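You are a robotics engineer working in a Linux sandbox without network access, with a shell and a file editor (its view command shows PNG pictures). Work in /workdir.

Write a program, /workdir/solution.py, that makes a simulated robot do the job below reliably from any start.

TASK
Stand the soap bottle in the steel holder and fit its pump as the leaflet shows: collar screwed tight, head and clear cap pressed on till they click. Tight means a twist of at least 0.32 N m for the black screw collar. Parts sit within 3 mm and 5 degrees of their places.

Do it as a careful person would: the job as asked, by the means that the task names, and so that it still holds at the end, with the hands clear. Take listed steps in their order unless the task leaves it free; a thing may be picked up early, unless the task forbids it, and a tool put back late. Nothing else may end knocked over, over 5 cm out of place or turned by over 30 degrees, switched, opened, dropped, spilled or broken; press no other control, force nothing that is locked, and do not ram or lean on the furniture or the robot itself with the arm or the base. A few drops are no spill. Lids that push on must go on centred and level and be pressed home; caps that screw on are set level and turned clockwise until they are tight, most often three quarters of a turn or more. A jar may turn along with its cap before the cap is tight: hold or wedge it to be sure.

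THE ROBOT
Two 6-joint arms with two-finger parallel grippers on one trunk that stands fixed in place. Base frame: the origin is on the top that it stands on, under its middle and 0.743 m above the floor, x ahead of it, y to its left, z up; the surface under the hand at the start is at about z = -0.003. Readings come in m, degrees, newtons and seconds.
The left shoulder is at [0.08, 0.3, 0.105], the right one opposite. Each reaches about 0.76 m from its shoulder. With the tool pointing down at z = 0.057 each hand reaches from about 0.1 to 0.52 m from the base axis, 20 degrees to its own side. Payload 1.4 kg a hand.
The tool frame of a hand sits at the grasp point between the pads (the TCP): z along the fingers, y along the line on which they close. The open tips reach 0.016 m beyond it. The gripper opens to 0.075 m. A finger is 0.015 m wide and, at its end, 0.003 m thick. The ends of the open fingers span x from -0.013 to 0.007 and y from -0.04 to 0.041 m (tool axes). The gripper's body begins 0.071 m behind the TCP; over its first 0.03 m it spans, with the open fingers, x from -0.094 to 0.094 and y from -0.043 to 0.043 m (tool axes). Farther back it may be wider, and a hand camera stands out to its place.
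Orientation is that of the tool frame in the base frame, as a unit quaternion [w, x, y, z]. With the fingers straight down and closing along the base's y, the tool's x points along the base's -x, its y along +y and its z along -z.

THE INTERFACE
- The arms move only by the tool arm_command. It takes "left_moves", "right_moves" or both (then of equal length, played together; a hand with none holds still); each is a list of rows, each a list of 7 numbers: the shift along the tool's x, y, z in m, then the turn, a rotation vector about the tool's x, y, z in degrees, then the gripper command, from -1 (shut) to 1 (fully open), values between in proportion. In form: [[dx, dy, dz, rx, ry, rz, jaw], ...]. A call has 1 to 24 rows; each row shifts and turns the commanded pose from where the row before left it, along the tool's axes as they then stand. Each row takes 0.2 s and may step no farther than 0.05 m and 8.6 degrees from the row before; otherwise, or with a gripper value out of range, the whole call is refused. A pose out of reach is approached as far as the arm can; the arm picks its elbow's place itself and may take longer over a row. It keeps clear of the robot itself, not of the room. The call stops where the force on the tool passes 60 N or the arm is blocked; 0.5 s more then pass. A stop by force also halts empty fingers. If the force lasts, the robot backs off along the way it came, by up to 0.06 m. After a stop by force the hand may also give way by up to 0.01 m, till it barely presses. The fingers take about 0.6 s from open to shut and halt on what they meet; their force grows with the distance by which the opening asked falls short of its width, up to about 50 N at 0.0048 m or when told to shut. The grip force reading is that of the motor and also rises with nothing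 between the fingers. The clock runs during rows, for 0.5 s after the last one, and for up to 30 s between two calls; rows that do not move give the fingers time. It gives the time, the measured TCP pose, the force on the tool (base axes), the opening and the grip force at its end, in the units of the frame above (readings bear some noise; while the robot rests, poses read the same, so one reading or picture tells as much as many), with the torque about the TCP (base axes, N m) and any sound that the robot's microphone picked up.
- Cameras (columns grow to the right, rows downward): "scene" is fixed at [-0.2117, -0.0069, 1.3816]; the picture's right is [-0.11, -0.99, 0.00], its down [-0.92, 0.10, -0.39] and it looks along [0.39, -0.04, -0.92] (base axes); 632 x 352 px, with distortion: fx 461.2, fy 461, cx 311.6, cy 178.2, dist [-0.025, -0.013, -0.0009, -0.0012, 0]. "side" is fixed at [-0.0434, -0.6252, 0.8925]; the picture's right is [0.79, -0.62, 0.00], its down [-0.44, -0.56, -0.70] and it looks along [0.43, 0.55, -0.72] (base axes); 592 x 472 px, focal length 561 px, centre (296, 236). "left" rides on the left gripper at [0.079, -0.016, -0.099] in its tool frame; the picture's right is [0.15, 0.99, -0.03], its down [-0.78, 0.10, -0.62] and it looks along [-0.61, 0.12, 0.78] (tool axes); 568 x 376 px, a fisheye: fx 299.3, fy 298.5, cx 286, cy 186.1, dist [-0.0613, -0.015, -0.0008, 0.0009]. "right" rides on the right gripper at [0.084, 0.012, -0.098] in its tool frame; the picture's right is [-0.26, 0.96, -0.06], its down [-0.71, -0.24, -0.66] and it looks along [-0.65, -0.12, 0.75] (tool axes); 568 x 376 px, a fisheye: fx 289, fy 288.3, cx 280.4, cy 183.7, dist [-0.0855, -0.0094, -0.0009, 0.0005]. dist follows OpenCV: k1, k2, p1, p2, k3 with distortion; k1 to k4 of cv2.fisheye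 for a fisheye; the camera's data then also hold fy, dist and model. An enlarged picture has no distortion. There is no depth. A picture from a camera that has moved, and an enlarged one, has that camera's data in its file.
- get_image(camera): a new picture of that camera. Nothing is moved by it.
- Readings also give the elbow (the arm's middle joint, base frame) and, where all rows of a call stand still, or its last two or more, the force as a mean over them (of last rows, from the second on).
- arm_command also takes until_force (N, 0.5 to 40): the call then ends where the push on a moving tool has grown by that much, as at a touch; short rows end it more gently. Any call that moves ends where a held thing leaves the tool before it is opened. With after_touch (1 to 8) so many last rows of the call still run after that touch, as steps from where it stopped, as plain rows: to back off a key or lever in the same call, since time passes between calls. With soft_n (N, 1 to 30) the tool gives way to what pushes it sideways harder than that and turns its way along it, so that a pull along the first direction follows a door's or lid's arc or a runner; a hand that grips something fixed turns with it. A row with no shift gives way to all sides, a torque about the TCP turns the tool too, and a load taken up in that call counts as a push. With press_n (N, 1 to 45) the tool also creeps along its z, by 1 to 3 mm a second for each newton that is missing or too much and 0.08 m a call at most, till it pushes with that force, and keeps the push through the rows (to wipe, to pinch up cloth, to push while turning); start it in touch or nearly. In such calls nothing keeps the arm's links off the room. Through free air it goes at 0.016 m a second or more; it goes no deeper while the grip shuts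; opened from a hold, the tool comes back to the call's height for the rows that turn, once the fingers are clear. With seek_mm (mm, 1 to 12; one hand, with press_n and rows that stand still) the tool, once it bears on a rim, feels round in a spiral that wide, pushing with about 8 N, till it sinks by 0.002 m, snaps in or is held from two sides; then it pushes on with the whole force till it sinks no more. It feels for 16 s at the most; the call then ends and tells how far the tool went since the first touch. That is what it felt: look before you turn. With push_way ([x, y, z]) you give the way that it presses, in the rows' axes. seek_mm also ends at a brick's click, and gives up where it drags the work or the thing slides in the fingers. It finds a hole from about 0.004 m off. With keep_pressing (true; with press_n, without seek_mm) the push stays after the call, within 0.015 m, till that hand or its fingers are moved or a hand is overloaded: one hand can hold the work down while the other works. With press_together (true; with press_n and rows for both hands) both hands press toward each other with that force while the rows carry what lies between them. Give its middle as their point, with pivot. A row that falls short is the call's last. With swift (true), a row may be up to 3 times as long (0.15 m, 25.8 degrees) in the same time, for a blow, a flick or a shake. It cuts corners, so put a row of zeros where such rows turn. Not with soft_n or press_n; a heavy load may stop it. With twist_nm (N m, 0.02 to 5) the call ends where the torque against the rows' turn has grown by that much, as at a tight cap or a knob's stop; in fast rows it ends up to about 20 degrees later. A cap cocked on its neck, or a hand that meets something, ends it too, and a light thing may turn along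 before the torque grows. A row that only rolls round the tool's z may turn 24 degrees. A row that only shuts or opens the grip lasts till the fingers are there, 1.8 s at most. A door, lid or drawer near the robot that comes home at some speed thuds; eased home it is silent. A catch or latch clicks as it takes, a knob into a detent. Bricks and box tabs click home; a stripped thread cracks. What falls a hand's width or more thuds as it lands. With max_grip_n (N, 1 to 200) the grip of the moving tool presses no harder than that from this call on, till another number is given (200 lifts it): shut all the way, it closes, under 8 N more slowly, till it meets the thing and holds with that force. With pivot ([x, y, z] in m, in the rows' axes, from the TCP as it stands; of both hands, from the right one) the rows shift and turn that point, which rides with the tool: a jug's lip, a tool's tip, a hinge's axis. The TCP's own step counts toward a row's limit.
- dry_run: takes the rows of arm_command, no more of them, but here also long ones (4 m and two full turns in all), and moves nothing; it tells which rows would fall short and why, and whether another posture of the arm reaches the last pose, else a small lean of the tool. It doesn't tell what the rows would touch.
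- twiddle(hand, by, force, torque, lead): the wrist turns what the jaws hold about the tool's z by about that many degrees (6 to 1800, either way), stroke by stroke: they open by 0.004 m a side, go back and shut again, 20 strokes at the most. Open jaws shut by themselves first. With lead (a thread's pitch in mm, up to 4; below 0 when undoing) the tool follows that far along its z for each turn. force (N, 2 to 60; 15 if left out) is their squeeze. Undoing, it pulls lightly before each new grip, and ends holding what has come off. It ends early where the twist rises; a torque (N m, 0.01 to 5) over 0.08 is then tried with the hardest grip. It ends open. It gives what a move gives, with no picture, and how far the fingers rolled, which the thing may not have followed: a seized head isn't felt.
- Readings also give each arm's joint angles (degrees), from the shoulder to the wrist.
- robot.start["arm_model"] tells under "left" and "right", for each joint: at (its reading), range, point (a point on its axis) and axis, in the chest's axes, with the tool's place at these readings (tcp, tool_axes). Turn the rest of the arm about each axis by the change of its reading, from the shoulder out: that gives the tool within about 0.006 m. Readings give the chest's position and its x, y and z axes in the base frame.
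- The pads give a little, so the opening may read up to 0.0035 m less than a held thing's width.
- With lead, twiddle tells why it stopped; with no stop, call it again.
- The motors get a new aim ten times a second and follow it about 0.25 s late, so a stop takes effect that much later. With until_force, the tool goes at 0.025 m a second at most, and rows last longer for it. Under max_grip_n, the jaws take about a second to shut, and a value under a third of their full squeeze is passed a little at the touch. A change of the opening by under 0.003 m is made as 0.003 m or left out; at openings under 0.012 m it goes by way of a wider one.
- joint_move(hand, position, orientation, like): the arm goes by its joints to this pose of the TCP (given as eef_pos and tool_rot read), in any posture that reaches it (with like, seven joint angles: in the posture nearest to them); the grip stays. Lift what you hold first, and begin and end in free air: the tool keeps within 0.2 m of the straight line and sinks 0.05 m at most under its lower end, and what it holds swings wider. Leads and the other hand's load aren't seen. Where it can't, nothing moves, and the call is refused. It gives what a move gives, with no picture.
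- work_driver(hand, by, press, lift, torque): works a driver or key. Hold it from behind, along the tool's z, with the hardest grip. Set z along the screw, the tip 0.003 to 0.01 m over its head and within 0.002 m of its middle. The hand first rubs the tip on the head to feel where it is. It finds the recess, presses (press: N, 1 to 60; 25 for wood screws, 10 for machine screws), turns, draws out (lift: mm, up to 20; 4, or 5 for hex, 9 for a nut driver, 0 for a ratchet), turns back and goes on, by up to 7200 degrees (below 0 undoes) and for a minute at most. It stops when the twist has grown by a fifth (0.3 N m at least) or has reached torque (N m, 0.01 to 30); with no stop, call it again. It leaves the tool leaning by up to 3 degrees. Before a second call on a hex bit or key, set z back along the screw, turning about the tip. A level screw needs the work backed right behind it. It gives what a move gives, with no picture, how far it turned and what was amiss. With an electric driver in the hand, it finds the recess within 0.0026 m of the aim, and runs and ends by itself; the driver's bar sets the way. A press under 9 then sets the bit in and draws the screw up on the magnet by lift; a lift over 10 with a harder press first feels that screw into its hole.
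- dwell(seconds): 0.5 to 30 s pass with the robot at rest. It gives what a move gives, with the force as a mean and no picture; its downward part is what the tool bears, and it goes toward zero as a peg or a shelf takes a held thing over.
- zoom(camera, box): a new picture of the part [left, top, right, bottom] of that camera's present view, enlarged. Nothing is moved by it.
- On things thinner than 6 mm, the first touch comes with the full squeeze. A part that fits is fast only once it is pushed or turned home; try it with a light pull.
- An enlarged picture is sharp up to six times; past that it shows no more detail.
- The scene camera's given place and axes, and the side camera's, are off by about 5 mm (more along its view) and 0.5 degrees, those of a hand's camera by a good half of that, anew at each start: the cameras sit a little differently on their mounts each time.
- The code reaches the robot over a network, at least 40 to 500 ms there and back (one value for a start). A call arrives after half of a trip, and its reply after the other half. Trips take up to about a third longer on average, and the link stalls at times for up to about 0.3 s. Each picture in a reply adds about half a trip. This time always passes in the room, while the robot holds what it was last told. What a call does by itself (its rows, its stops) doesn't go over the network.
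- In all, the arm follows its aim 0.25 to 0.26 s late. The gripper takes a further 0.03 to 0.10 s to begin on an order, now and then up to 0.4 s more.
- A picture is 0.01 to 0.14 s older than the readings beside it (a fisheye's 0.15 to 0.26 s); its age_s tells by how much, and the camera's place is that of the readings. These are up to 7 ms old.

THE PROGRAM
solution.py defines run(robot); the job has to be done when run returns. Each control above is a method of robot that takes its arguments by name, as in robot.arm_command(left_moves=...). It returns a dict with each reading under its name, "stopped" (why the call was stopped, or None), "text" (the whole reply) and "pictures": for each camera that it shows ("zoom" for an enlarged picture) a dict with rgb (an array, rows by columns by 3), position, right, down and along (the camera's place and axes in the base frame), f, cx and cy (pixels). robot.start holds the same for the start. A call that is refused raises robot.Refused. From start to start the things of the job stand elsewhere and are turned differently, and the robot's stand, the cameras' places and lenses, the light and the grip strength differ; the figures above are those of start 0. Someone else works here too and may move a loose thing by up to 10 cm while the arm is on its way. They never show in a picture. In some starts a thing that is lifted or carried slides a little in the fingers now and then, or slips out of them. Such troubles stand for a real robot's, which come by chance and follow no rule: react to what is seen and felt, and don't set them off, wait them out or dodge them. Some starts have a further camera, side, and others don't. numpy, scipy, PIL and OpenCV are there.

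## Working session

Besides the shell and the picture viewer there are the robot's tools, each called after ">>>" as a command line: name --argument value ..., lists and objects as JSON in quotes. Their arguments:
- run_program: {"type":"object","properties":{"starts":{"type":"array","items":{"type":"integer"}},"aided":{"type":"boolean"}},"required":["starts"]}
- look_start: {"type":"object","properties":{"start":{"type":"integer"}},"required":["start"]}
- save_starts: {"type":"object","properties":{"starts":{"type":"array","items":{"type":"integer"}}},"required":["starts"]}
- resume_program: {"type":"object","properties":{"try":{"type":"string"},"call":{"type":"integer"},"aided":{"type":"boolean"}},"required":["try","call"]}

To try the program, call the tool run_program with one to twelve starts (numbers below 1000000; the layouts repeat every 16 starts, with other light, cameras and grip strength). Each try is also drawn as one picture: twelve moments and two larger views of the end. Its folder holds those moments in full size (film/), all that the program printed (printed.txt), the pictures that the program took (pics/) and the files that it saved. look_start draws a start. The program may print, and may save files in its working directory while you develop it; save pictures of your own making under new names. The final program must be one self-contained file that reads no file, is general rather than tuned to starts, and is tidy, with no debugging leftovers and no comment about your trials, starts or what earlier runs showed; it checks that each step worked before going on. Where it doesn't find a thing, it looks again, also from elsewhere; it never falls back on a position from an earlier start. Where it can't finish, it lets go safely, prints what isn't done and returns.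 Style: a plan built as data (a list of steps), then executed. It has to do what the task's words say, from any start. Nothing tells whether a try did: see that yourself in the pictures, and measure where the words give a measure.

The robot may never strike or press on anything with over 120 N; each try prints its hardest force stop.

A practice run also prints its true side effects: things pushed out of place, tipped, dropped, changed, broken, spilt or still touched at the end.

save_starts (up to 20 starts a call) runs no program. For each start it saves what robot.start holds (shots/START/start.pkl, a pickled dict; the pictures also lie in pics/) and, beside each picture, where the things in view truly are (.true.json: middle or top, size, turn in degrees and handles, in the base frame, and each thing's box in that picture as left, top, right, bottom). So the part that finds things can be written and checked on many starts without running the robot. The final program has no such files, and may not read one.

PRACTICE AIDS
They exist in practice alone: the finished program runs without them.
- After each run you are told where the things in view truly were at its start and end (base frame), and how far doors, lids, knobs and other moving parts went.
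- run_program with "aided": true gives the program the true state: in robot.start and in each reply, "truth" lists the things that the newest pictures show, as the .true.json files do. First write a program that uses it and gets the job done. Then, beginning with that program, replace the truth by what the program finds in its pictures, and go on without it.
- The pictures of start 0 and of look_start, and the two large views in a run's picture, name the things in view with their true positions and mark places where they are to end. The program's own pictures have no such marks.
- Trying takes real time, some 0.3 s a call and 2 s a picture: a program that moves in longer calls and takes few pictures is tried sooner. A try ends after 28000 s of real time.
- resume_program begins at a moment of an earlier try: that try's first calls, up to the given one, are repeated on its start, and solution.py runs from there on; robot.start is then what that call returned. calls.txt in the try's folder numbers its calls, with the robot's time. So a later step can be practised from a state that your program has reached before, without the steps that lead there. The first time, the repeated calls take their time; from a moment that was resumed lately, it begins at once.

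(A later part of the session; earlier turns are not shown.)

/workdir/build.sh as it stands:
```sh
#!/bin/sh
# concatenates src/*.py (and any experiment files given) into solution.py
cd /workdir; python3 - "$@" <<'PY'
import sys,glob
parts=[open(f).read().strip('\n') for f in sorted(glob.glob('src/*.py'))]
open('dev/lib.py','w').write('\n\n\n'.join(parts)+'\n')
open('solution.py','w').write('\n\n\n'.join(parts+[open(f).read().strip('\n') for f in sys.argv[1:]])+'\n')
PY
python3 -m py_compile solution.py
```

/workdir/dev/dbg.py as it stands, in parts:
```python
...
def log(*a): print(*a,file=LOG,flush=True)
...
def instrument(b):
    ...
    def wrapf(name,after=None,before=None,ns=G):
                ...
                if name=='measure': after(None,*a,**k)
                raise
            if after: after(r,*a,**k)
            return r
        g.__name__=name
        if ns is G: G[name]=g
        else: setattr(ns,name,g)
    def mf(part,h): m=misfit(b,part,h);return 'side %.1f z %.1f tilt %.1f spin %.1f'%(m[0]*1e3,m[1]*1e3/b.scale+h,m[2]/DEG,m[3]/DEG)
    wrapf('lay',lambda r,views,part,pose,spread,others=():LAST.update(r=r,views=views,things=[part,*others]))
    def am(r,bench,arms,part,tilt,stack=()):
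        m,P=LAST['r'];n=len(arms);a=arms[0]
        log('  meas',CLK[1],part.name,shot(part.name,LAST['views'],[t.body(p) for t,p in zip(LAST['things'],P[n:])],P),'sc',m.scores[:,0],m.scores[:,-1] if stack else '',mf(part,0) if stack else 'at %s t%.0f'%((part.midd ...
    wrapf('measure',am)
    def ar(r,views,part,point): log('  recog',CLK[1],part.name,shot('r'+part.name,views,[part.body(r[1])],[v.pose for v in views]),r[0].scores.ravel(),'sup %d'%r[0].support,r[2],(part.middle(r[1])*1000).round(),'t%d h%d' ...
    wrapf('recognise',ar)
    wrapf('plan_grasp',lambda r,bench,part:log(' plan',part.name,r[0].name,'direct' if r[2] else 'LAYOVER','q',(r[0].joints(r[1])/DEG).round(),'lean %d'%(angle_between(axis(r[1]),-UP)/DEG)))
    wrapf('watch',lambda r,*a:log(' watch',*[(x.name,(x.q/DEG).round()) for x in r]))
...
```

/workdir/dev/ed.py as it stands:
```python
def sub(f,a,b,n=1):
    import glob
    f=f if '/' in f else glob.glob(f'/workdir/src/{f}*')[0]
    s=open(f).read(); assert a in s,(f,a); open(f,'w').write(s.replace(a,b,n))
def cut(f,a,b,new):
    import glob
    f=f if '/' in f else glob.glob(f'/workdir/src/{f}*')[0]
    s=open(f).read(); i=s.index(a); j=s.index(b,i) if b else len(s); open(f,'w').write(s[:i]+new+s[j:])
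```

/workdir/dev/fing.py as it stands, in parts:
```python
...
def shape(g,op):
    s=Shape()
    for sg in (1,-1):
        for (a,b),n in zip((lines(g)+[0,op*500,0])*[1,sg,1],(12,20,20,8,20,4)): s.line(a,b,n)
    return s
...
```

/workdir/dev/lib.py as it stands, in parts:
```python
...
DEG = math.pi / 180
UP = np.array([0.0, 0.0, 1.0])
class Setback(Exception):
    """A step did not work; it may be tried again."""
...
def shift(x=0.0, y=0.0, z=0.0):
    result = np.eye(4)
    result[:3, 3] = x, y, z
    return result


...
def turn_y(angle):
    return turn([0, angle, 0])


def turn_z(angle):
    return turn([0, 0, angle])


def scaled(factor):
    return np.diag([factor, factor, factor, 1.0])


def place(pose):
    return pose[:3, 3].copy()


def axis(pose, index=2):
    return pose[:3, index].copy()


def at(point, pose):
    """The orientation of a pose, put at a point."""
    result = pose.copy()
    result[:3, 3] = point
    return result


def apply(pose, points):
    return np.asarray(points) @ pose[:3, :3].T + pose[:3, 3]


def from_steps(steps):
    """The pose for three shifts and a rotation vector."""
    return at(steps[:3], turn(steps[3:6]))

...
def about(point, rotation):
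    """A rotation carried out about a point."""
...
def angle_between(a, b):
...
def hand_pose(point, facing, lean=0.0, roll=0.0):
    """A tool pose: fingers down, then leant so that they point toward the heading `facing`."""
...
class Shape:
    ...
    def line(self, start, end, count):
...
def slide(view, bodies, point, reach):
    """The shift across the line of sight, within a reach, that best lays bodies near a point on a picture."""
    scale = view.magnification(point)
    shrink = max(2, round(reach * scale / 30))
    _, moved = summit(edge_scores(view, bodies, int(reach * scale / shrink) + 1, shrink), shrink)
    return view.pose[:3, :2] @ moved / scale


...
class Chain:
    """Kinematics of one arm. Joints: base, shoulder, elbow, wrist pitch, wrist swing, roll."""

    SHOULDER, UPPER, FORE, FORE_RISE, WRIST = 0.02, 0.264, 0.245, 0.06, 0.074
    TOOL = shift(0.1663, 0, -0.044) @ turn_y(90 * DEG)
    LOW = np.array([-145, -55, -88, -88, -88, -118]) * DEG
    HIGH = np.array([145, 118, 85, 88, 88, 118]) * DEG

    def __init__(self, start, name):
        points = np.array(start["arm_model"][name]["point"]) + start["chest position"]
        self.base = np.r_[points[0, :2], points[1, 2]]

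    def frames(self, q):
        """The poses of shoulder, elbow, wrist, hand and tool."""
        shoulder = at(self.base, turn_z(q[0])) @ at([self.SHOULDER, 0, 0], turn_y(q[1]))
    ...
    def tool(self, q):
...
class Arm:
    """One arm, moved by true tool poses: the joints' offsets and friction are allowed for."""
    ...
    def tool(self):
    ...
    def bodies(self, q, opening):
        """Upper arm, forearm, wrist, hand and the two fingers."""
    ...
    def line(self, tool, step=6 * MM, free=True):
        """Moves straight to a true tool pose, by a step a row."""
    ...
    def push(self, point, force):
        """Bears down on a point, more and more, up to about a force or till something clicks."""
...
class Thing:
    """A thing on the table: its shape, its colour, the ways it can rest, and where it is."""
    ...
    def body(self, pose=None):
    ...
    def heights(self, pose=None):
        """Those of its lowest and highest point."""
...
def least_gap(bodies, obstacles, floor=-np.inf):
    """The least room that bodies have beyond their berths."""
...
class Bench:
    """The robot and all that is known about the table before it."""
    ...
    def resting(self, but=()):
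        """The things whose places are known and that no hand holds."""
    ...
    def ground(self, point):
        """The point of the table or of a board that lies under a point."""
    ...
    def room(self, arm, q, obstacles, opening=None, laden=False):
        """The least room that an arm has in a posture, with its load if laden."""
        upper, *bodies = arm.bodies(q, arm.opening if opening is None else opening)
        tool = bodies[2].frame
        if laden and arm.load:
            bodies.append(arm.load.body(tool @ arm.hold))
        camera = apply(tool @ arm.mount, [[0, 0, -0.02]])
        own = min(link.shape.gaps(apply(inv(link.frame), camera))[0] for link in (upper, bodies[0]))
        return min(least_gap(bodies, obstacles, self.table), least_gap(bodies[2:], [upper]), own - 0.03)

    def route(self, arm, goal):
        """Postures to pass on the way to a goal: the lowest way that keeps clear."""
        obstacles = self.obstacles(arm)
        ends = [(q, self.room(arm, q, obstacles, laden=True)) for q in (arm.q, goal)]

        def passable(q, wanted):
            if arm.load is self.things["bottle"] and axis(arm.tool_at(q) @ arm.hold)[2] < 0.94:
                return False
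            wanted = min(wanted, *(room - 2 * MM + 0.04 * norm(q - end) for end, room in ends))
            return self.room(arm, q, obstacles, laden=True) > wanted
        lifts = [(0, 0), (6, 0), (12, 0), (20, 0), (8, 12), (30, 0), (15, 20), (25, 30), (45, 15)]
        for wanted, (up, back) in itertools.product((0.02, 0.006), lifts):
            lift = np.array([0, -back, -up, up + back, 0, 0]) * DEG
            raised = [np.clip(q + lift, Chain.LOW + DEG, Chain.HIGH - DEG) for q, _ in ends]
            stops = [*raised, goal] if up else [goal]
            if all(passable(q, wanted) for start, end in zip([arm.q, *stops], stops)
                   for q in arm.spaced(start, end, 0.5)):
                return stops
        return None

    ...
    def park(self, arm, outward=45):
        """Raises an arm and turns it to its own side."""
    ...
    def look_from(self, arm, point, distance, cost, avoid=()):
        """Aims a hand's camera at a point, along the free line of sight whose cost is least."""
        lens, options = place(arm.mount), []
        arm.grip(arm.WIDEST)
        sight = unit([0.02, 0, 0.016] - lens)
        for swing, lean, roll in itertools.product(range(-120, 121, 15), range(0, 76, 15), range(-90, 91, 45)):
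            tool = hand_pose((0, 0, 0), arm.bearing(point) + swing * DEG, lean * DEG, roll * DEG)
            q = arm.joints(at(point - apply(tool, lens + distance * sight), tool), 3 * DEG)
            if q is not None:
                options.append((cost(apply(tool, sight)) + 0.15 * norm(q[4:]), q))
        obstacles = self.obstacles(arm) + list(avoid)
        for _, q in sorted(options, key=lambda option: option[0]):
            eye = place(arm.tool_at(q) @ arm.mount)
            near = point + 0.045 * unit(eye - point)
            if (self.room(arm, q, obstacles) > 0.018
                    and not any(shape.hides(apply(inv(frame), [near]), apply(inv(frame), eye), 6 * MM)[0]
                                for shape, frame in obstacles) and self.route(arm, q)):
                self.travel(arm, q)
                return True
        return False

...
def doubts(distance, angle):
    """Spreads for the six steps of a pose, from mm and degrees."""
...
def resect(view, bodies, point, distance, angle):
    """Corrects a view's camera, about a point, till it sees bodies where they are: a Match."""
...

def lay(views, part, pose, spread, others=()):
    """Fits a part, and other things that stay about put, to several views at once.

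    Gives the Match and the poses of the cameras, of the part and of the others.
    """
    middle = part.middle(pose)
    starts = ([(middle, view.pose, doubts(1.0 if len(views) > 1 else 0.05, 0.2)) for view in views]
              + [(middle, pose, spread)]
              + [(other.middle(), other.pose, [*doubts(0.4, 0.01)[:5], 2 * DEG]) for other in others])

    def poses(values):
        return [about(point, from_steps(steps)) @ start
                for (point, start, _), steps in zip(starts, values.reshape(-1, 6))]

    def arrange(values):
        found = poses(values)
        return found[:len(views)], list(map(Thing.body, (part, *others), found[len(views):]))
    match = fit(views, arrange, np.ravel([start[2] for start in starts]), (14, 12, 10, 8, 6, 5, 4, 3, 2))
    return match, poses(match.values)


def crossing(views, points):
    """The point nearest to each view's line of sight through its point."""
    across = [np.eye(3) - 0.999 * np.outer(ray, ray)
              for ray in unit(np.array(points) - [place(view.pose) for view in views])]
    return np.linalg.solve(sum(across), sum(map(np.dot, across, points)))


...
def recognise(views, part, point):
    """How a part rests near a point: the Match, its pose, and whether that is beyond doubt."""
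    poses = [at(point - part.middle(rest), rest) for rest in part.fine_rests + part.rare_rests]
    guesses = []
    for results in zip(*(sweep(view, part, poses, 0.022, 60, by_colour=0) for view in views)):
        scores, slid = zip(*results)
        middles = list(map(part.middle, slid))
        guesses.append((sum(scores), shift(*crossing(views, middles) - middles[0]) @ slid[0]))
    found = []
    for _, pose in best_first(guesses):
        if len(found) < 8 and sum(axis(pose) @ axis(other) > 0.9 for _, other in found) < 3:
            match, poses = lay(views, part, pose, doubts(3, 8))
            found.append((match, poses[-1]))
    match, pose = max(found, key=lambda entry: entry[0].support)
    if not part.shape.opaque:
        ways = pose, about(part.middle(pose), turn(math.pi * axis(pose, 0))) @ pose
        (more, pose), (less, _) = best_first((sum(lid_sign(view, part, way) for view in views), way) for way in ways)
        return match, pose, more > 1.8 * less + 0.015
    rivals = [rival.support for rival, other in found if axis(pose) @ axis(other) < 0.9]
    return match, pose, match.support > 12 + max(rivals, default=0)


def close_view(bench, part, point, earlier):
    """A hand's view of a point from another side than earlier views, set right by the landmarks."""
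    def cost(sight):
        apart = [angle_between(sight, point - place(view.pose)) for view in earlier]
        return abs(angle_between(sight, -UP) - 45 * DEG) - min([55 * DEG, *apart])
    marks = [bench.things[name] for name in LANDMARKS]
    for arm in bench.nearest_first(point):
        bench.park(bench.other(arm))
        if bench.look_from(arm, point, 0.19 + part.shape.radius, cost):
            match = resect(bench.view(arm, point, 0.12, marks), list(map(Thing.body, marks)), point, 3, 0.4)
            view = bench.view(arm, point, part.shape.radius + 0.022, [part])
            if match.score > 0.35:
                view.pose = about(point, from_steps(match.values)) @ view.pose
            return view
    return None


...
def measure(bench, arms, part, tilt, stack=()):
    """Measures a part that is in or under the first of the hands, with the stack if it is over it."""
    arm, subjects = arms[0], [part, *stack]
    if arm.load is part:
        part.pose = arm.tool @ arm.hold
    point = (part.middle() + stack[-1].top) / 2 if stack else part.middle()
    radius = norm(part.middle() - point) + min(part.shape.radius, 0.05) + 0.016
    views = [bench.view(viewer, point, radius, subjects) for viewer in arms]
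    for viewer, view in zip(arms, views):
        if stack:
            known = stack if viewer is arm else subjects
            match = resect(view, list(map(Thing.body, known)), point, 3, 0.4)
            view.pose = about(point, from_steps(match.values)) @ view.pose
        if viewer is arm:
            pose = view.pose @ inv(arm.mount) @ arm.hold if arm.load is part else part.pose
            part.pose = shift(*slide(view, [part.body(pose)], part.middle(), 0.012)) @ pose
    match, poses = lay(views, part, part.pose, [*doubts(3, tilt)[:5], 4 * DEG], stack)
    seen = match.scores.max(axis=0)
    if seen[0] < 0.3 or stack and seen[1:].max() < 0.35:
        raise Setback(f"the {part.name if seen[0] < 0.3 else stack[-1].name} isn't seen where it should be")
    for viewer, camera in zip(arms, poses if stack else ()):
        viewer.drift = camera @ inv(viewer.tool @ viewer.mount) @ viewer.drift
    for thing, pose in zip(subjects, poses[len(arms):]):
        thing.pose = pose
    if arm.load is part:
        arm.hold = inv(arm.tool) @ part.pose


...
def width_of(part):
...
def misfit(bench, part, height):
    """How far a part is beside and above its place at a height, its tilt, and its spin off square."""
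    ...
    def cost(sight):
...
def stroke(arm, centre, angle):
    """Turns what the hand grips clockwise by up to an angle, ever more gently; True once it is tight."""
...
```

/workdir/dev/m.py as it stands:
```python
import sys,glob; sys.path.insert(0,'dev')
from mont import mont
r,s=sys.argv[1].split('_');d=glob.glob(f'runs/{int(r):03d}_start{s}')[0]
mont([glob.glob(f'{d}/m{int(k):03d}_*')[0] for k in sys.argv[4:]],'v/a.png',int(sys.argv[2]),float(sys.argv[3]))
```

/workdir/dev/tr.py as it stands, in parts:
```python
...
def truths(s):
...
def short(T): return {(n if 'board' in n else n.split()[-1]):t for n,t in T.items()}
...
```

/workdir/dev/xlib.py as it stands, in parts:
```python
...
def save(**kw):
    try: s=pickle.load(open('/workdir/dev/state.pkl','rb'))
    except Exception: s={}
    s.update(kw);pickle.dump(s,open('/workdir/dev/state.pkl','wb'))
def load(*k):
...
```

```bash
cd /workdir; python3 - <<'EOF'
import sys; sys.path.insert(0,'/workdir/dev')
from ed import *
sub('55','HIGH = np.array([145, 118, 85, 88, 88, 118])','HIGH = np.array([145, 118, 85, 87, 87, 117])')
sub('55','LOW = np.array([-145, -55, -88, -88, -88, -118])','LOW = np.array([-145, -55, -87, -87, -87, -117])')
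sub('70','Chain.LOW + DEG, Chain.HIGH - DEG)','Chain.LOW + 3 * DEG, Chain.HIGH - 3 * DEG)')
sub('70','cost(apply(tool, sight)) + 0.15 * norm(q[4:])','cost(apply(tool, sight)) + 0.12 * norm(q[4:]) + 0.05 * norm(q - arm.q)')
sub('82','''def lay(views, part, pose, spread, others=()):''','''def lay(views, cameras, part, pose, spread, others=()):''')
sub('82','''[(middle, view.pose, doubts(1.0 if len(views) > 1 else 0.05, 0.2)) for view in views]''','''[(middle, camera, doubts(1.0 if len(views) > 1 or others else 0.05, 0.2)) for camera in cameras]''')
sub('82','lay(views, part, pose, doubts(3, 8))','lay(views, [view.pose for view in views], part, pose, doubts(3, 8))')
cut('82','''    for viewer, view in zip(arms, views):
        if stack:''','    seen = match','''    starts = [([view.pose for view in views], part.pose)]
    if stack:
        for view in views:
            correct(view, stack, point)
        starts.append(([view.pose for view in views],
                       views[0].pose @ inv(arm.mount) @ arm.hold if arm.load is part else part.pose))
    cameras, pose = starts[-1]
    middle = part.middle(pose)
    slid = crossing(views, [middle + slide(view, [part.body(pose)], middle, 0.012) for view in views])
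    starts.append((cameras, shift(*slid - middle) @ pose))
    match, poses = max((lay(views, cameras, part, pose, [*doubts(3, tilt)[:5], 4 * DEG], stack)
                        for cameras, pose in starts), key=lambda result: result[0].support)
''')
cut('82','            match = resect(bench.view(arm, point, 0.12','            return view','''            correction = correct(bench.view(arm, point, 0.12, marks), marks, point)
            view = bench.view(arm, point, part.shape.radius + 0.022, [part])
            view.pose = correction @ view.pose
''')
sub('82','def crossing(','''def correct(view, things, point):
    """Sets a view's camera right by known things, if they show well enough: the correction."""
    match = resect(view, list(map(Thing.body, things)), point, 3, 0.4)
    correction = about(point, from_steps(match.values * (match.score > 0.35)))
    view.pose = correction @ view.pose
    return correction


def crossing(''')
sub('/workdir/dev/dbg.py',"wrapf('lay',lambda r,views,part,pose,spread,others=():LAST.update(r=r,views=views,things=[part,*others]))","wrapf('lay',lambda r,views,cams,part,pose,spread,others=():(LAST.get('views') is not views or r[0].support>LAST['r'][0].support) and LAST.update(r=r,views=views,things=[part,*others]))")
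EOF
cat > dev/s.sh <<'EOF'
#!/bin/sh
# summary of a run: dev/s.sh 032
cd /workdir; for d in runs/$1_*; do echo "--- $d"; grep -h "^ plan\|^ screw\|FAILED\|MISSED\|!!\|OOR\|Setback\|Error\|SETBACK\|Refused\|stroke.*True\|push.* 48 " $d/log.txt | grep -v raise | sed 's/array//g; s/  */ /g; s/\.\([] ]\)/\1/g' | cut -c1-${2:-130}; grep TRUE $d/log.txt | tail -1 | sed 's/  */ /g'; done
EOF
chmod +x dev/s.sh; ./build.sh dev/dbg.py dev/x15.py
```

```text
(no output)
```

>>> run_program --starts '[16,17,19]' --aided true

```text
start 16: the program ran to its end; ended at 654 s after 472 calls; force stops 0; side effects: the hand isn't clear of pump bottle; picture: runs/032_start16/film.png
truly, at the start (base frame, m): steel holder middle [0.275, -0.044, 0.013], turned 173.0 degrees; hand soap bottle middle [0.352, 0.167, 0.059], turned 123.0 degrees; foaming pump middle [0.367, 0.249, 0.079], turned -65.0 degrees; black screw collar middle [0.41, -0.272, 0.018], turned 59.0 degrees; white pump head middle [0.319, -0.281, 0.016], turned -8.0 degrees; clear cap middle [0.457, -0.185, 0.016], turned 21.0 degrees; bottle board middle [0.326, 0.211, 0.053], turned -85.0 degrees; cap board middle [0.349, -0.264, 0.001], turned -57.0 degrees; pump leaflet middle [0.588, -0.317, 0.132], turned -84.0 degrees
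truly, at the end (base frame, m): steel holder middle [0.275, -0.044, 0.013], turned 173.0 degrees; hand soap bottle middle [0.275, -0.044, 0.062], turned 80.0 degrees; foaming pump middle [0.275, -0.044, 0.087], turned -117.0 degrees; black screw collar middle [0.275, -0.044, 0.117], turned 90.0 degrees; white pump head middle [0.319, -0.281, 0.016], turned -8.0 degrees; clear cap middle [0.457, -0.185, 0.016], turned 21.0 degrees; bottle board middle [0.326, 0.211, 0.053], turned -85.0 degrees; cap board middle [0.349, -0.264, 0.001], turned -57.0 degrees; tube board middle [0.197, 0.132, -0.275], turned -64.0 degrees; pump leaflet middle [0.588, -0.317, 0.132], turned -84.0 degrees

start 17: the program ran to its end; ended at 157 s after 86 calls; force stops 0; side effects: pump bottle is still touched; picture: runs/032_start17/film.png
truly, at the start (base frame, m): steel holder middle [0.336, -0.064, 0.015], turned -175.0 degrees; hand soap bottle middle [0.396, 0.092, 0.06], turned -167.0 degrees; foaming pump middle [0.414, 0.184, 0.08], turned 6.0 degrees; black screw collar middle [0.387, -0.196, 0.02], turned 173.0 degrees; white pump head middle [0.217, -0.164, 0.01], turned -117.0 degrees; clear cap middle [0.258, -0.29, 0.026], turned 170.0 degrees; cap board middle [0.339, -0.243, 0.003], turned -95.0 degrees; bottle board middle [0.37, 0.152, 0.054], turned -92.0 degrees; pump leaflet middle [0.55, -0.424, 0.126], turned -87.0 degrees
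truly, at the end (base frame, m): steel holder middle [0.336, -0.064, 0.015], turned -175.0 degrees; hand soap bottle middle [0.337, -0.064, 0.103], turned -175.0 degrees; foaming pump middle [0.414, 0.184, 0.08], turned 6.0 degrees; black screw collar middle [0.387, -0.196, 0.02], turned 173.0 degrees; white pump head middle [0.217, -0.164, 0.01], turned -117.0 degrees; clear cap middle [0.258, -0.29, 0.026], turned 170.0 degrees; cap board middle [0.339, -0.243, 0.003], turned -95.0 degrees; bottle board middle [0.37, 0.152, 0.054], turned -92.0 degrees; pump leaflet middle [0.55, -0.424, 0.126], turned -87.0 degrees

start 19: the program ran to its end; ended at 135 s after 85 calls; force stops 0; side effects: pump bottle is still touched; picture: runs/032_start19/film.png
truly, at the start (base frame, m): steel holder middle [0.347, -0.025, 0.01], turned -172.0 degrees; hand soap bottle middle [0.398, 0.126, 0.054], turned -74.0 degrees; foaming pump middle [0.379, 0.215, 0.074], turned -2.0 degrees; black screw collar middle [0.324, -0.324, 0.014], turned -112.0 degrees; white pump head middle [0.385, -0.224, 0.004], turned 2.0 degrees; clear cap middle [0.188, -0.305, 0.012], turned 0.0 degrees; pump leaflet middle [0.533, -0.291, 0.135], turned -95.0 degrees; bottle board middle [0.336, 0.181, 0.048], turned -89.0 degrees; cap board middle [0.31, -0.314, -0.002], turned -89.0 degrees
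truly, at the end (base frame, m): steel holder middle [0.347, -0.025, 0.01], turned -172.0 degrees; hand soap bottle middle [0.345, -0.024, 0.103], turned -171.0 degrees; foaming pump middle [0.379, 0.215, 0.074], turned -2.0 degrees; black screw collar middle [0.324, -0.324, 0.014], turned -112.0 degrees; white pump head middle [0.385, -0.224, 0.004], turned 2.0 degrees; clear cap middle [0.188, -0.305, 0.012], turned 0.0 degrees; bottle board middle [0.336, 0.181, 0.048], turned -89.0 degrees; cap board middle [0.31, -0.314, -0.002], turned -89.0 degrees; pump leaflet middle [0.533, -0.291, 0.135], turned -95.0 degrees
```

```bash
cd /workdir; dev/s.sh 032
```

```text
--- runs/032_start16
 plan bottle left direct q [-24 11 13 57 -6 27] lean 11
 plan pump left direct q [-9 -9 23 47 0 -4] lean 29
 plan collar right direct q [ 6 20 14 46 -2 -5] lean 11
 screw right arc 180 helper [-31 16 32 18 -44 -39]
 stroke 457 True 11 40 46 63 F [4 3.6 1.7]
 OOR ['left_joint angles: [29.9, 13.2, 0.0, 120.0, 22.7, 44.4, 38.7]', 'right_joint angles: [-75.3, -35.1, 0.0, 65.5, 87.1, 59.8, 
<run_path>.Setback: the right arm stopped: out of reach
TRUE holder[275 -44 13] y173 t0 bottle[ 0 0 49] y80 t0 pump[ 0 0 74] y-117 t0 collar[ 0 0 104] y90 t0 head[ 44 -237 3] y-8 t0 cap[ 182 -141 3] y21 t90
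--- runs/032_start17
 plan bottle left direct q [-29 25 -5 60 -15 44] lean 17
 OOR ['left_joint angles: [50.4, 39.7, 0.0, 51.9, 76.0, 78.5, -30.7]', 'right_joint angles: [-45.5, -53.0, 0.0, 51.8, 86.9, 88.3, 
<run_path>.Setback: the right arm stopped: out of reach
TRUE holder[336 -64 15] y-175 t0 bottle[ 1 0 88] y-175 t0 pump[ 78 248 65] y6 t0 collar[ 51 -132 5] y173 t0 head[-119 -100 -5] y-117 t0 cap[ -78 -226 11] y170 t90
--- runs/032_start19
 plan bottle left direct q [-27 21 0 57 7 -41] lean 11
 OOR ['left_joint angles: [49.8, 33.3, 0.0, 60.9, 71.9, 82.7, -31.7]', 'right_joint angles: [-45.8, -46.5, 0.0, 61.3, 87.2, 88.1, 
<run_path>.Setback: the right arm stopped: out of reach
TRUE holder[347 -25 10] y-172 t0 bottle[-2 1 93] y-171 t1 pump[ 32 240 64] y-2 t0 collar[ -23 -299 4] y-112 t0 head[ 38 -199 -6] y2 t90 cap[-159 -280 2] y0 t90
```

```bash
cd /workdir; grep -h "==\|OOR\|stroke" runs/032*/log.txt | cut -c1-600; ls -l --time-style=full-iso runs/032_start16/{m001*,m010*,m020*,m030*,log.txt,film.png} runs/032_start1[79]/{m001*,film.png} | cut -c40-; grep -A3 "stroke.*True" runs/032_start16/log.txt | cut -c1-150; uptime
```

```text
== set_on bottle [98.1, 57] cpu 18
== set_on pump [191.2, 129] cpu 24
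== set_on collar [290.0, 201] cpu 32
== screw_tight collar [368.9, 254] cpu 39
  stroke 294 False 11 8 15 12 14 13 10 11 16 10 17 13 3 14 8 10 8 7 10 10 13 F [-3.  -6.6  0.4]
  stroke 323 False 12 10 8 10 13 12 8 12 11 12 16 12 10 13 13 6 15 13 13 12 6 F [-2.2 -5.4 -3.4]
  stroke 353 False 12 9 9 9 15 13 12 14 17 10 16 10 11 7 12 11 10 9 9 8 7 F [-3.8 -4.7 -0.2]
  stroke 385 False 9 7 15 9 10 11 11 8 10 13 12 10 14 13 10 9 10 10 10 10 8 F [-2.2 -3.3  0.2]
  stroke 414 False 9 12 9 9 11 9 9 18 12 8 12 14 9 14 8 9 10 11 12 13 6 F [-3.7 -6.2 -1.5]
  stroke 445 False 12 10 13 12 15 6 10 10 9 9 12 8 12 9 10 11 12 6 10 13 10 F [-2.5 -4.2 -0.4]
  stroke 457 True 11 40 46 63 F [4.  3.6 1.7]
   OOR ['left_joint angles: [29.9, 13.2, 0.0, 120.0, 22.7, 44.4, 38.7]', 'right_joint angles: [-75.3, -35.1, 0.0, 65.5, 87.1, 59.8, -16.0]', 'right hand out of reach, approached as far as the arm can: row 5 (row 5: joint 4 at its end (1 is at the shoulder); short by 0.012 m and 5.0 degrees)', "right joints allow a turn about the tool's z of: [0.0, 0.0]"] 5 (array([ 51.,  15., -14.,  85.,  11., -70.]), array([-45., -25., -15.,  70.,   0.,   0.]))
== set_on bottle [110.6, 56] cpu 21
   OOR ['left_joint angles: [50.4, 39.7, 0.0, 51.9, 76.0, 78.5, -30.7]', 'right_joint angles: [-45.5, -53.0, 0.0, 51.8, 86.9, 88.3, -2.4]', 'right hand out of reach, approached as far as the arm can: row 1 (row 1: joint 4 at its end (1 is at the shoulder); short by 0.009 m and 3.0 degrees)', "right joints allow a turn about the tool's z of: [120.0, -50.0]"] 24 (array([-46., -25., -15.,  70.,   1.,   0.]), array([ 62., -38.,  72.,   3., -33.,  70.]))
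== set_on bottle [93.1, 57] cpu 23
   OOR ['left_joint angles: [49.8, 33.3, 0.0, 60.9, 71.9, 82.7, -31.7]', 'right_joint angles: [-45.8, -46.5, 0.0, 61.3, 87.2, 88.1, -2.1]', 'right hand out of reach, approached as far as the arm can: row 1 (row 1: joint 4 at its end (1 is at the shoulder); short by 0.01 m and 3.0 degrees)', "right joints allow a turn about the tool's z of: [110.0, -110.0]"] 24 (array([-45., -25., -15.,  70.,  -0.,   0.]), array([ 81.,  -9.,  59.,   3., -53., -41.]))
1-01 00:00:00.000000000 +0000 runs/032_start16/film.png
1-04 13:54:00.870630216 +0000 runs/032_start16/log.txt
1-04 13:40:01.516332610 +0000 runs/032_start16/m001_rbottle.jpg
1-04 13:41:11.067391527 +0000 runs/032_start16/m010_bottle.jpg
1-04 13:42:52.475487590 +0000 runs/032_start16/m020_pump.jpg
1-04 13:44:28.656774634 +0000 runs/032_start16/m030_collar.jpg
1-01 00:00:00.000000000 +0000 runs/032_start17/film.png
1-04 13:40:16.351733322 +0000 runs/032_start17/m001_rbottle.jpg
1-01 00:00:00.000000000 +0000 runs/032_start19/film.png
1-04 13:40:04.828102929 +0000 runs/032_start19/m001_rbottle.jpg
  stroke 457 True 11 40 46 63 F [4.  3.6 1.7]
  meas 465 collar #44 sc [0.64] [0.79] side 0.7 z -13.1 tilt 0.7 spin -0.0 hold [14.5 -0.  55.6]
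   OOR ['left_joint angles: [29.9, 13.2, 0.0, 120.0, 22.7, 44.4, 38.7]', 'right_joint angles: [-75.3, -35.1, 0.0, 65.5, 87.1, 59.8, -16.0]', 'right ha
ution.py", line 1810, in g
 13:54:34 up  3:08,  0 users,  load average: 0.00, 0.04, 0.27
```

```bash
cd /workdir
python3 - <<'EOF'
import sys; sys.path.insert(0,'/workdir/dev')
from ed import *
sub('70','''        return min(least_gap(bodies, obstacles, self.table), least_gap(bodies[2:], [upper]), own - 0.03)''','''        ahead = (place(tool @ inv(Chain.TOOL)) - arm.chain.base) @ axis(turn_z(q[0]), 0)
        return min(least_gap(bodies, obstacles, self.table), least_gap(bodies[2:], [upper]),
                   own - 0.03, ahead - 0.02)''')
EOF
cat > dev/mock.py <<'EOF'
"""offline kinematic run of the plan: python3 dev/mock.py layouts...  (>=100: shuffled small parts)"""
import sys,time,traceback; sys.path.insert(0,'dev')
from tr import *
import lib
np.set_printoptions(precision=0,suppress=True,linewidth=190)
NM=dict(rack='bottle board',board='cap board')
class Mock:
    def __init__(s,k):
        s.start=pickle.load(open(f'shots/{k}/start.pkl','rb'));s.r={k:v for k,v in s.start.items() if k!='pictures'};s.r.update(stopped=None,text='');s.rows=0;s.floor=0
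    def arm_command(s,**kw):
        h='left' if 'left_moves' in kw else 'right';T=shift(*s.r[h+'_eef_pos']);T[:3,:3]=Rotation.from_quat(np.roll(s.r[h+'_tool_rot'],-1)).as_matrix()
        for r in kw[h+'_moves']:
            assert norm(r[:3])<.05 and norm(r[3:6])<8.6;T=T@from_steps(np.r_[r[:3],np.array(r[3:6])*DEG]);s.rows+=1
        s.r[h+'_eef_pos']=place(T);s.r[h+'_tool_rot']=np.roll(Rotation.from_matrix(T[:3,:3]).as_quat(),1);s.r[h+'_opening']=max((r[6]+1)/2*.075,s.floor);return dict(s.r)
def make(k):
    R=Mock(k%16);b=Bench(R);T=short(truths(k%16));b.scale=T['holder']['size'][0]/.106;b.table=T['holder']['foot_top_z'][0];rng=np.random.default_rng(k)
    for a in b.arms: a.offset=rng.normal(0,1.2*DEG,6);a.SLACK=a.SLACK*0
    for n,t in b.things.items():
        tr=T[NM.get(n,n)];c=np.array(tr['centre']);Y=turn_z(tr['yaw']*DEG);t.size=scaled(b.scale if n not in('leaflet','board') else 1)
        if n=='leaflet': t.pose=at(c,Y)@shift(*-np.array(tr['size'])/2);continue
        if tr['tilt']>45: Y=Y@turn_z(math.pi*rng.integers(2))@turn_y(90*DEG)@turn_z(rng.uniform(1,5))
        t.pose=at(c-t.middle(Y),Y)
    if k>=100:
        for n in ('collar','head','cap'):
            t=b.things[n];c=t.middle()
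            while True:
                Y=turn_z(rng.uniform(0,7))@turn_y(DEG*rng.choice({'cap':[90,90,90,0],'head':[0,0,90,180],'collar':[0,0,0,90,180]}[n]))@turn_z(rng.uniform(1,5));p=b.ground(c+rng.uniform(-.07,.07,3))
                t.pose=at(p-t.middle(Y)*[1,1,0]-UP*t.heights(Y)[0],Y)
                if least_gap([t.body(shift(z=.008)@t.pose)],[o.body() for o in b.resting([t])]+[b.stand])>.006: break
    return b
OUT=[]
def locate(b,t):
    V=[]
    class W: pass
    def view(a,*k): w=W();w.pose=a.tool@a.mount;return w
    b.view=view;lib.correct=lambda *a:np.eye(4)
    for i in range(2):
        V.append(close_view(b,t,t.middle(),V))
        if V[-1] is None: raise Setback('no view')
    if angle_between(*[place(v.pose)-t.middle() for v in V])<30*DEG: OUT.append('(narrow)')
def measure(b,arms,t,tilt,stack=()):
    if arms[0].load is t: t.pose=arms[0].tool@arms[0].hold
def hook(n,f):
    g=getattr(lib,n)
    def h(*a): r=g(*a);return f(r,*a) or r
    setattr(lib,n,h)
lib.locate,lib.measure=locate,measure;Arm.push=lambda a,p,f:f>30
hook('plan_grasp',lambda r,b,t:OUT.append('%s%s%d'%(r[0].name[0].upper(),'' if r[2] else '~',angle_between(axis(r[1]),-UP)/DEG)))
hook('watch',lambda r,*a:OUT.append('MONO') if len(r)<2 else None)
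hook('plan_screwing',lambda r,*a:OUT.append('%s%d'%(r[0].name[0].upper(),len(r[1])*6-6)))
def st(r,*a):
    c=B.things['collar'];c.pose=shift(z=-.004*B.scale)@c.pose;return misfit(B,c,-13)[1]<.001
hook('stroke',st)
if __name__=='__main__':
  for k in map(int,sys.argv[1:]):
    B=b=make(k);OUT.clear();t0=time.time()
    try:
        for a in b.arms:
            a.line(shift(0,0,0.015)@a.tool); a.line(hand_pose(place(a.tool)+[0,0,.08],0,20*DEG),.02)
        for a in b.arms: b.park(a)
        for f,n in ((set_on,'bottle'),(set_on,'pump'),(set_on,'collar'),(screw_tight,'collar'),(set_on,'head'),(press_on,'head'),(set_on,'cap'),(press_on,'cap')):
            OUT.append('|'+(n[:3] if f is set_on else f.__name__[:2]));b.robot.floor=width_of(b.things[n])-.001 if f is not press_on else 0;f(b,b.things[n])
    except Setback as e: OUT.append('FAIL %s %s'%(e,[x.name for x in traceback.extract_tb(e.__traceback__)][1:]))
    print(k,*OUT,'rows',b.robot.rows,'%ds'%(time.time()-t0),flush=True)
EOF
cat > dev/par.sh <<'EOF'
#!/bin/bash
# dev/par.sh script args... : splits args over two processes
export OMP_NUM_THREADS=1; S=$1; shift; A=(); B=(); i=0
for x in "$@"; do if ((i++%2)); then B+=($x); else A+=($x); fi; done
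python3 $S "${A[@]}" > /tmp/o0 2>&1 & python3 $S "${B[@]}" > /tmp/o1 2>&1; wait; cat /tmp/o0 /tmp/o1 | sort -n -s -k1,1
EOF
chmod +x dev/par.sh; ./build.sh; dev/par.sh dev/mock.py $(seq 0 15)
```

```text
0 |bot L11 |pum L29 |col R18 |sc R180 |hea R18 |pr |cap FAIL no hand can take the cap where it is ['set_on', 'fetch', 'h', 'plan_grasp'] rows 1203 7s
Traceback (most recent call last):
  File "/workdir/dev/mock.py", line 62, in <module>
    OUT.append('|'+(n[:3] if f is set_on else f.__name__[:2]));b.robot.floor=width_of(b.things[n])-.001 if f is not press_on else 0;f(b,b.things[n])
                                                                                                                                    ~^^^^^^^^^^^^^^^
  File "/workdir/dev/lib.py", line 1641, in set_on
    withdraw(bench, arms)
    ~~~~~~~~^^^^^^^^^^^^^
  File "/workdir/dev/lib.py", line 1646, in withdraw
    bench.park(arm)
    ~~~~~~~~~~^^^^^
  File "/workdir/dev/lib.py", line 1058, in park
    self.travel(arm, goal)
    ~~~~~~~~~~~^^^^^^^^^^^
  File "/workdir/dev/lib.py", line 1052, in travel
    arm.follow(arm.spaced(arm.q, stop, 0.5 if arm.load else 1.0))
    ~~~~~~~~~~^^^^^^^^^^^^^^^^^^^^^^^^^^^^^^^^^^^^^^^^^^^^^^^^^^^
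  File "/workdir/dev/lib.py", line 748, in follow
    self.play(aims, free)
    ~~~~~~~~~^^^^^^^^^^^^
  File "/workdir/dev/lib.py", line 739, in play
    self.aim = self.q + np.clip(self.aim - self.q, -1.2 * self.SLACK, 1.2 * self.SLACK)
                                ~~~~~~~~~^~~~~~~~
TypeError: unsupported operand type(s) for -: 'float' and 'NoneType'
1 |bot L18 |pum L36 |col R18 |sc R180 |hea R18 |pr |cap R15 |pr rows 1443 8s
2 |bot L12 |pum L29 |col R17 |sc R144 FAIL there is no clear way for the left arm ['screw_tight', 'travel'] rows 648 5s
3 |bot L11 |pum L29 |col R18 FAIL there is no clear way for the left arm ['set_on', 'withdraw', 'park', 'travel'] rows 579 6s
4 |bot L11 |pum L29 |col R11 |sc R180 |hea R11 |pr |cap R15 |pr rows 1466 10s
5 FAIL the right hand can't reach that far ['line', 'needed'] rows 8 0s
6 |bot L18 |pum L36 |col R18 |sc R180 FAIL there is no clear way for the left arm ['screw_tight', 'travel'] rows 669 5s
8 |bot L11 MONO |pum L24 |col R11 |sc R180 |hea FAIL no hand can take the head where it is ['set_on', 'fetch', 'h', 'plan_grasp'] rows 875 6s
10 |bot L12 |pum L24 |col R11 |sc R180 FAIL there is no clear way for the left arm ['screw_tight', 'travel'] rows 708 5s
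12 |bot L11 |pum L24 |col R24 |sc L180 |hea R24 |pr |cap FAIL no hand can take the cap where it is ['set_on', 'fetch', 'h', 'plan_grasp'] rows 1192 7s
14 FAIL the left hand can't reach that far ['line', 'needed'] rows 3 0s
```

```bash
cd /workdir && ls src dev && wc -l src/*
```

```text
dev:
base.py
cal0.py
cal1.py
dbg.py
ed.py
fing.py
geo.py
geo2.py
geo3.py
kin.py
last.sh
lib.py
m.py
mock.py
mont.py
mosaic.py
par.sh
pick.py
rect.py
s.sh
show.py
state.pkl
t.py
tr.py
truth.txt
vis0.py
x1.py
x10.py
x11.py
x12.py
x13.py
x14.py
x15.py
x2.py
x3.py
x4.py
x5.py
x6.py
x7.py
x8.py
x9.py
xlib.py

src:
00_head.py
10_geom.py
30_view.py
40_shape.py
50_fit.py
55_arm.py
60_things.py
70_bench.py
75_survey.py
80_calib.py
82_inspect.py
85_grasp.py
88_fitting.py
   20 src/00_head.py
  100 src/10_geom.py
  143 src/30_view.py
  228 src/40_shape.py
  109 src/50_fit.py
  202 src/55_arm.py
  140 src/60_things.py
  140 src/70_bench.py
   64 src/75_survey.py
   93 src/80_calib.py
  136 src/82_inspect.py
  159 src/85_grasp.py
  200 src/88_fitting.py
 1734 total
```

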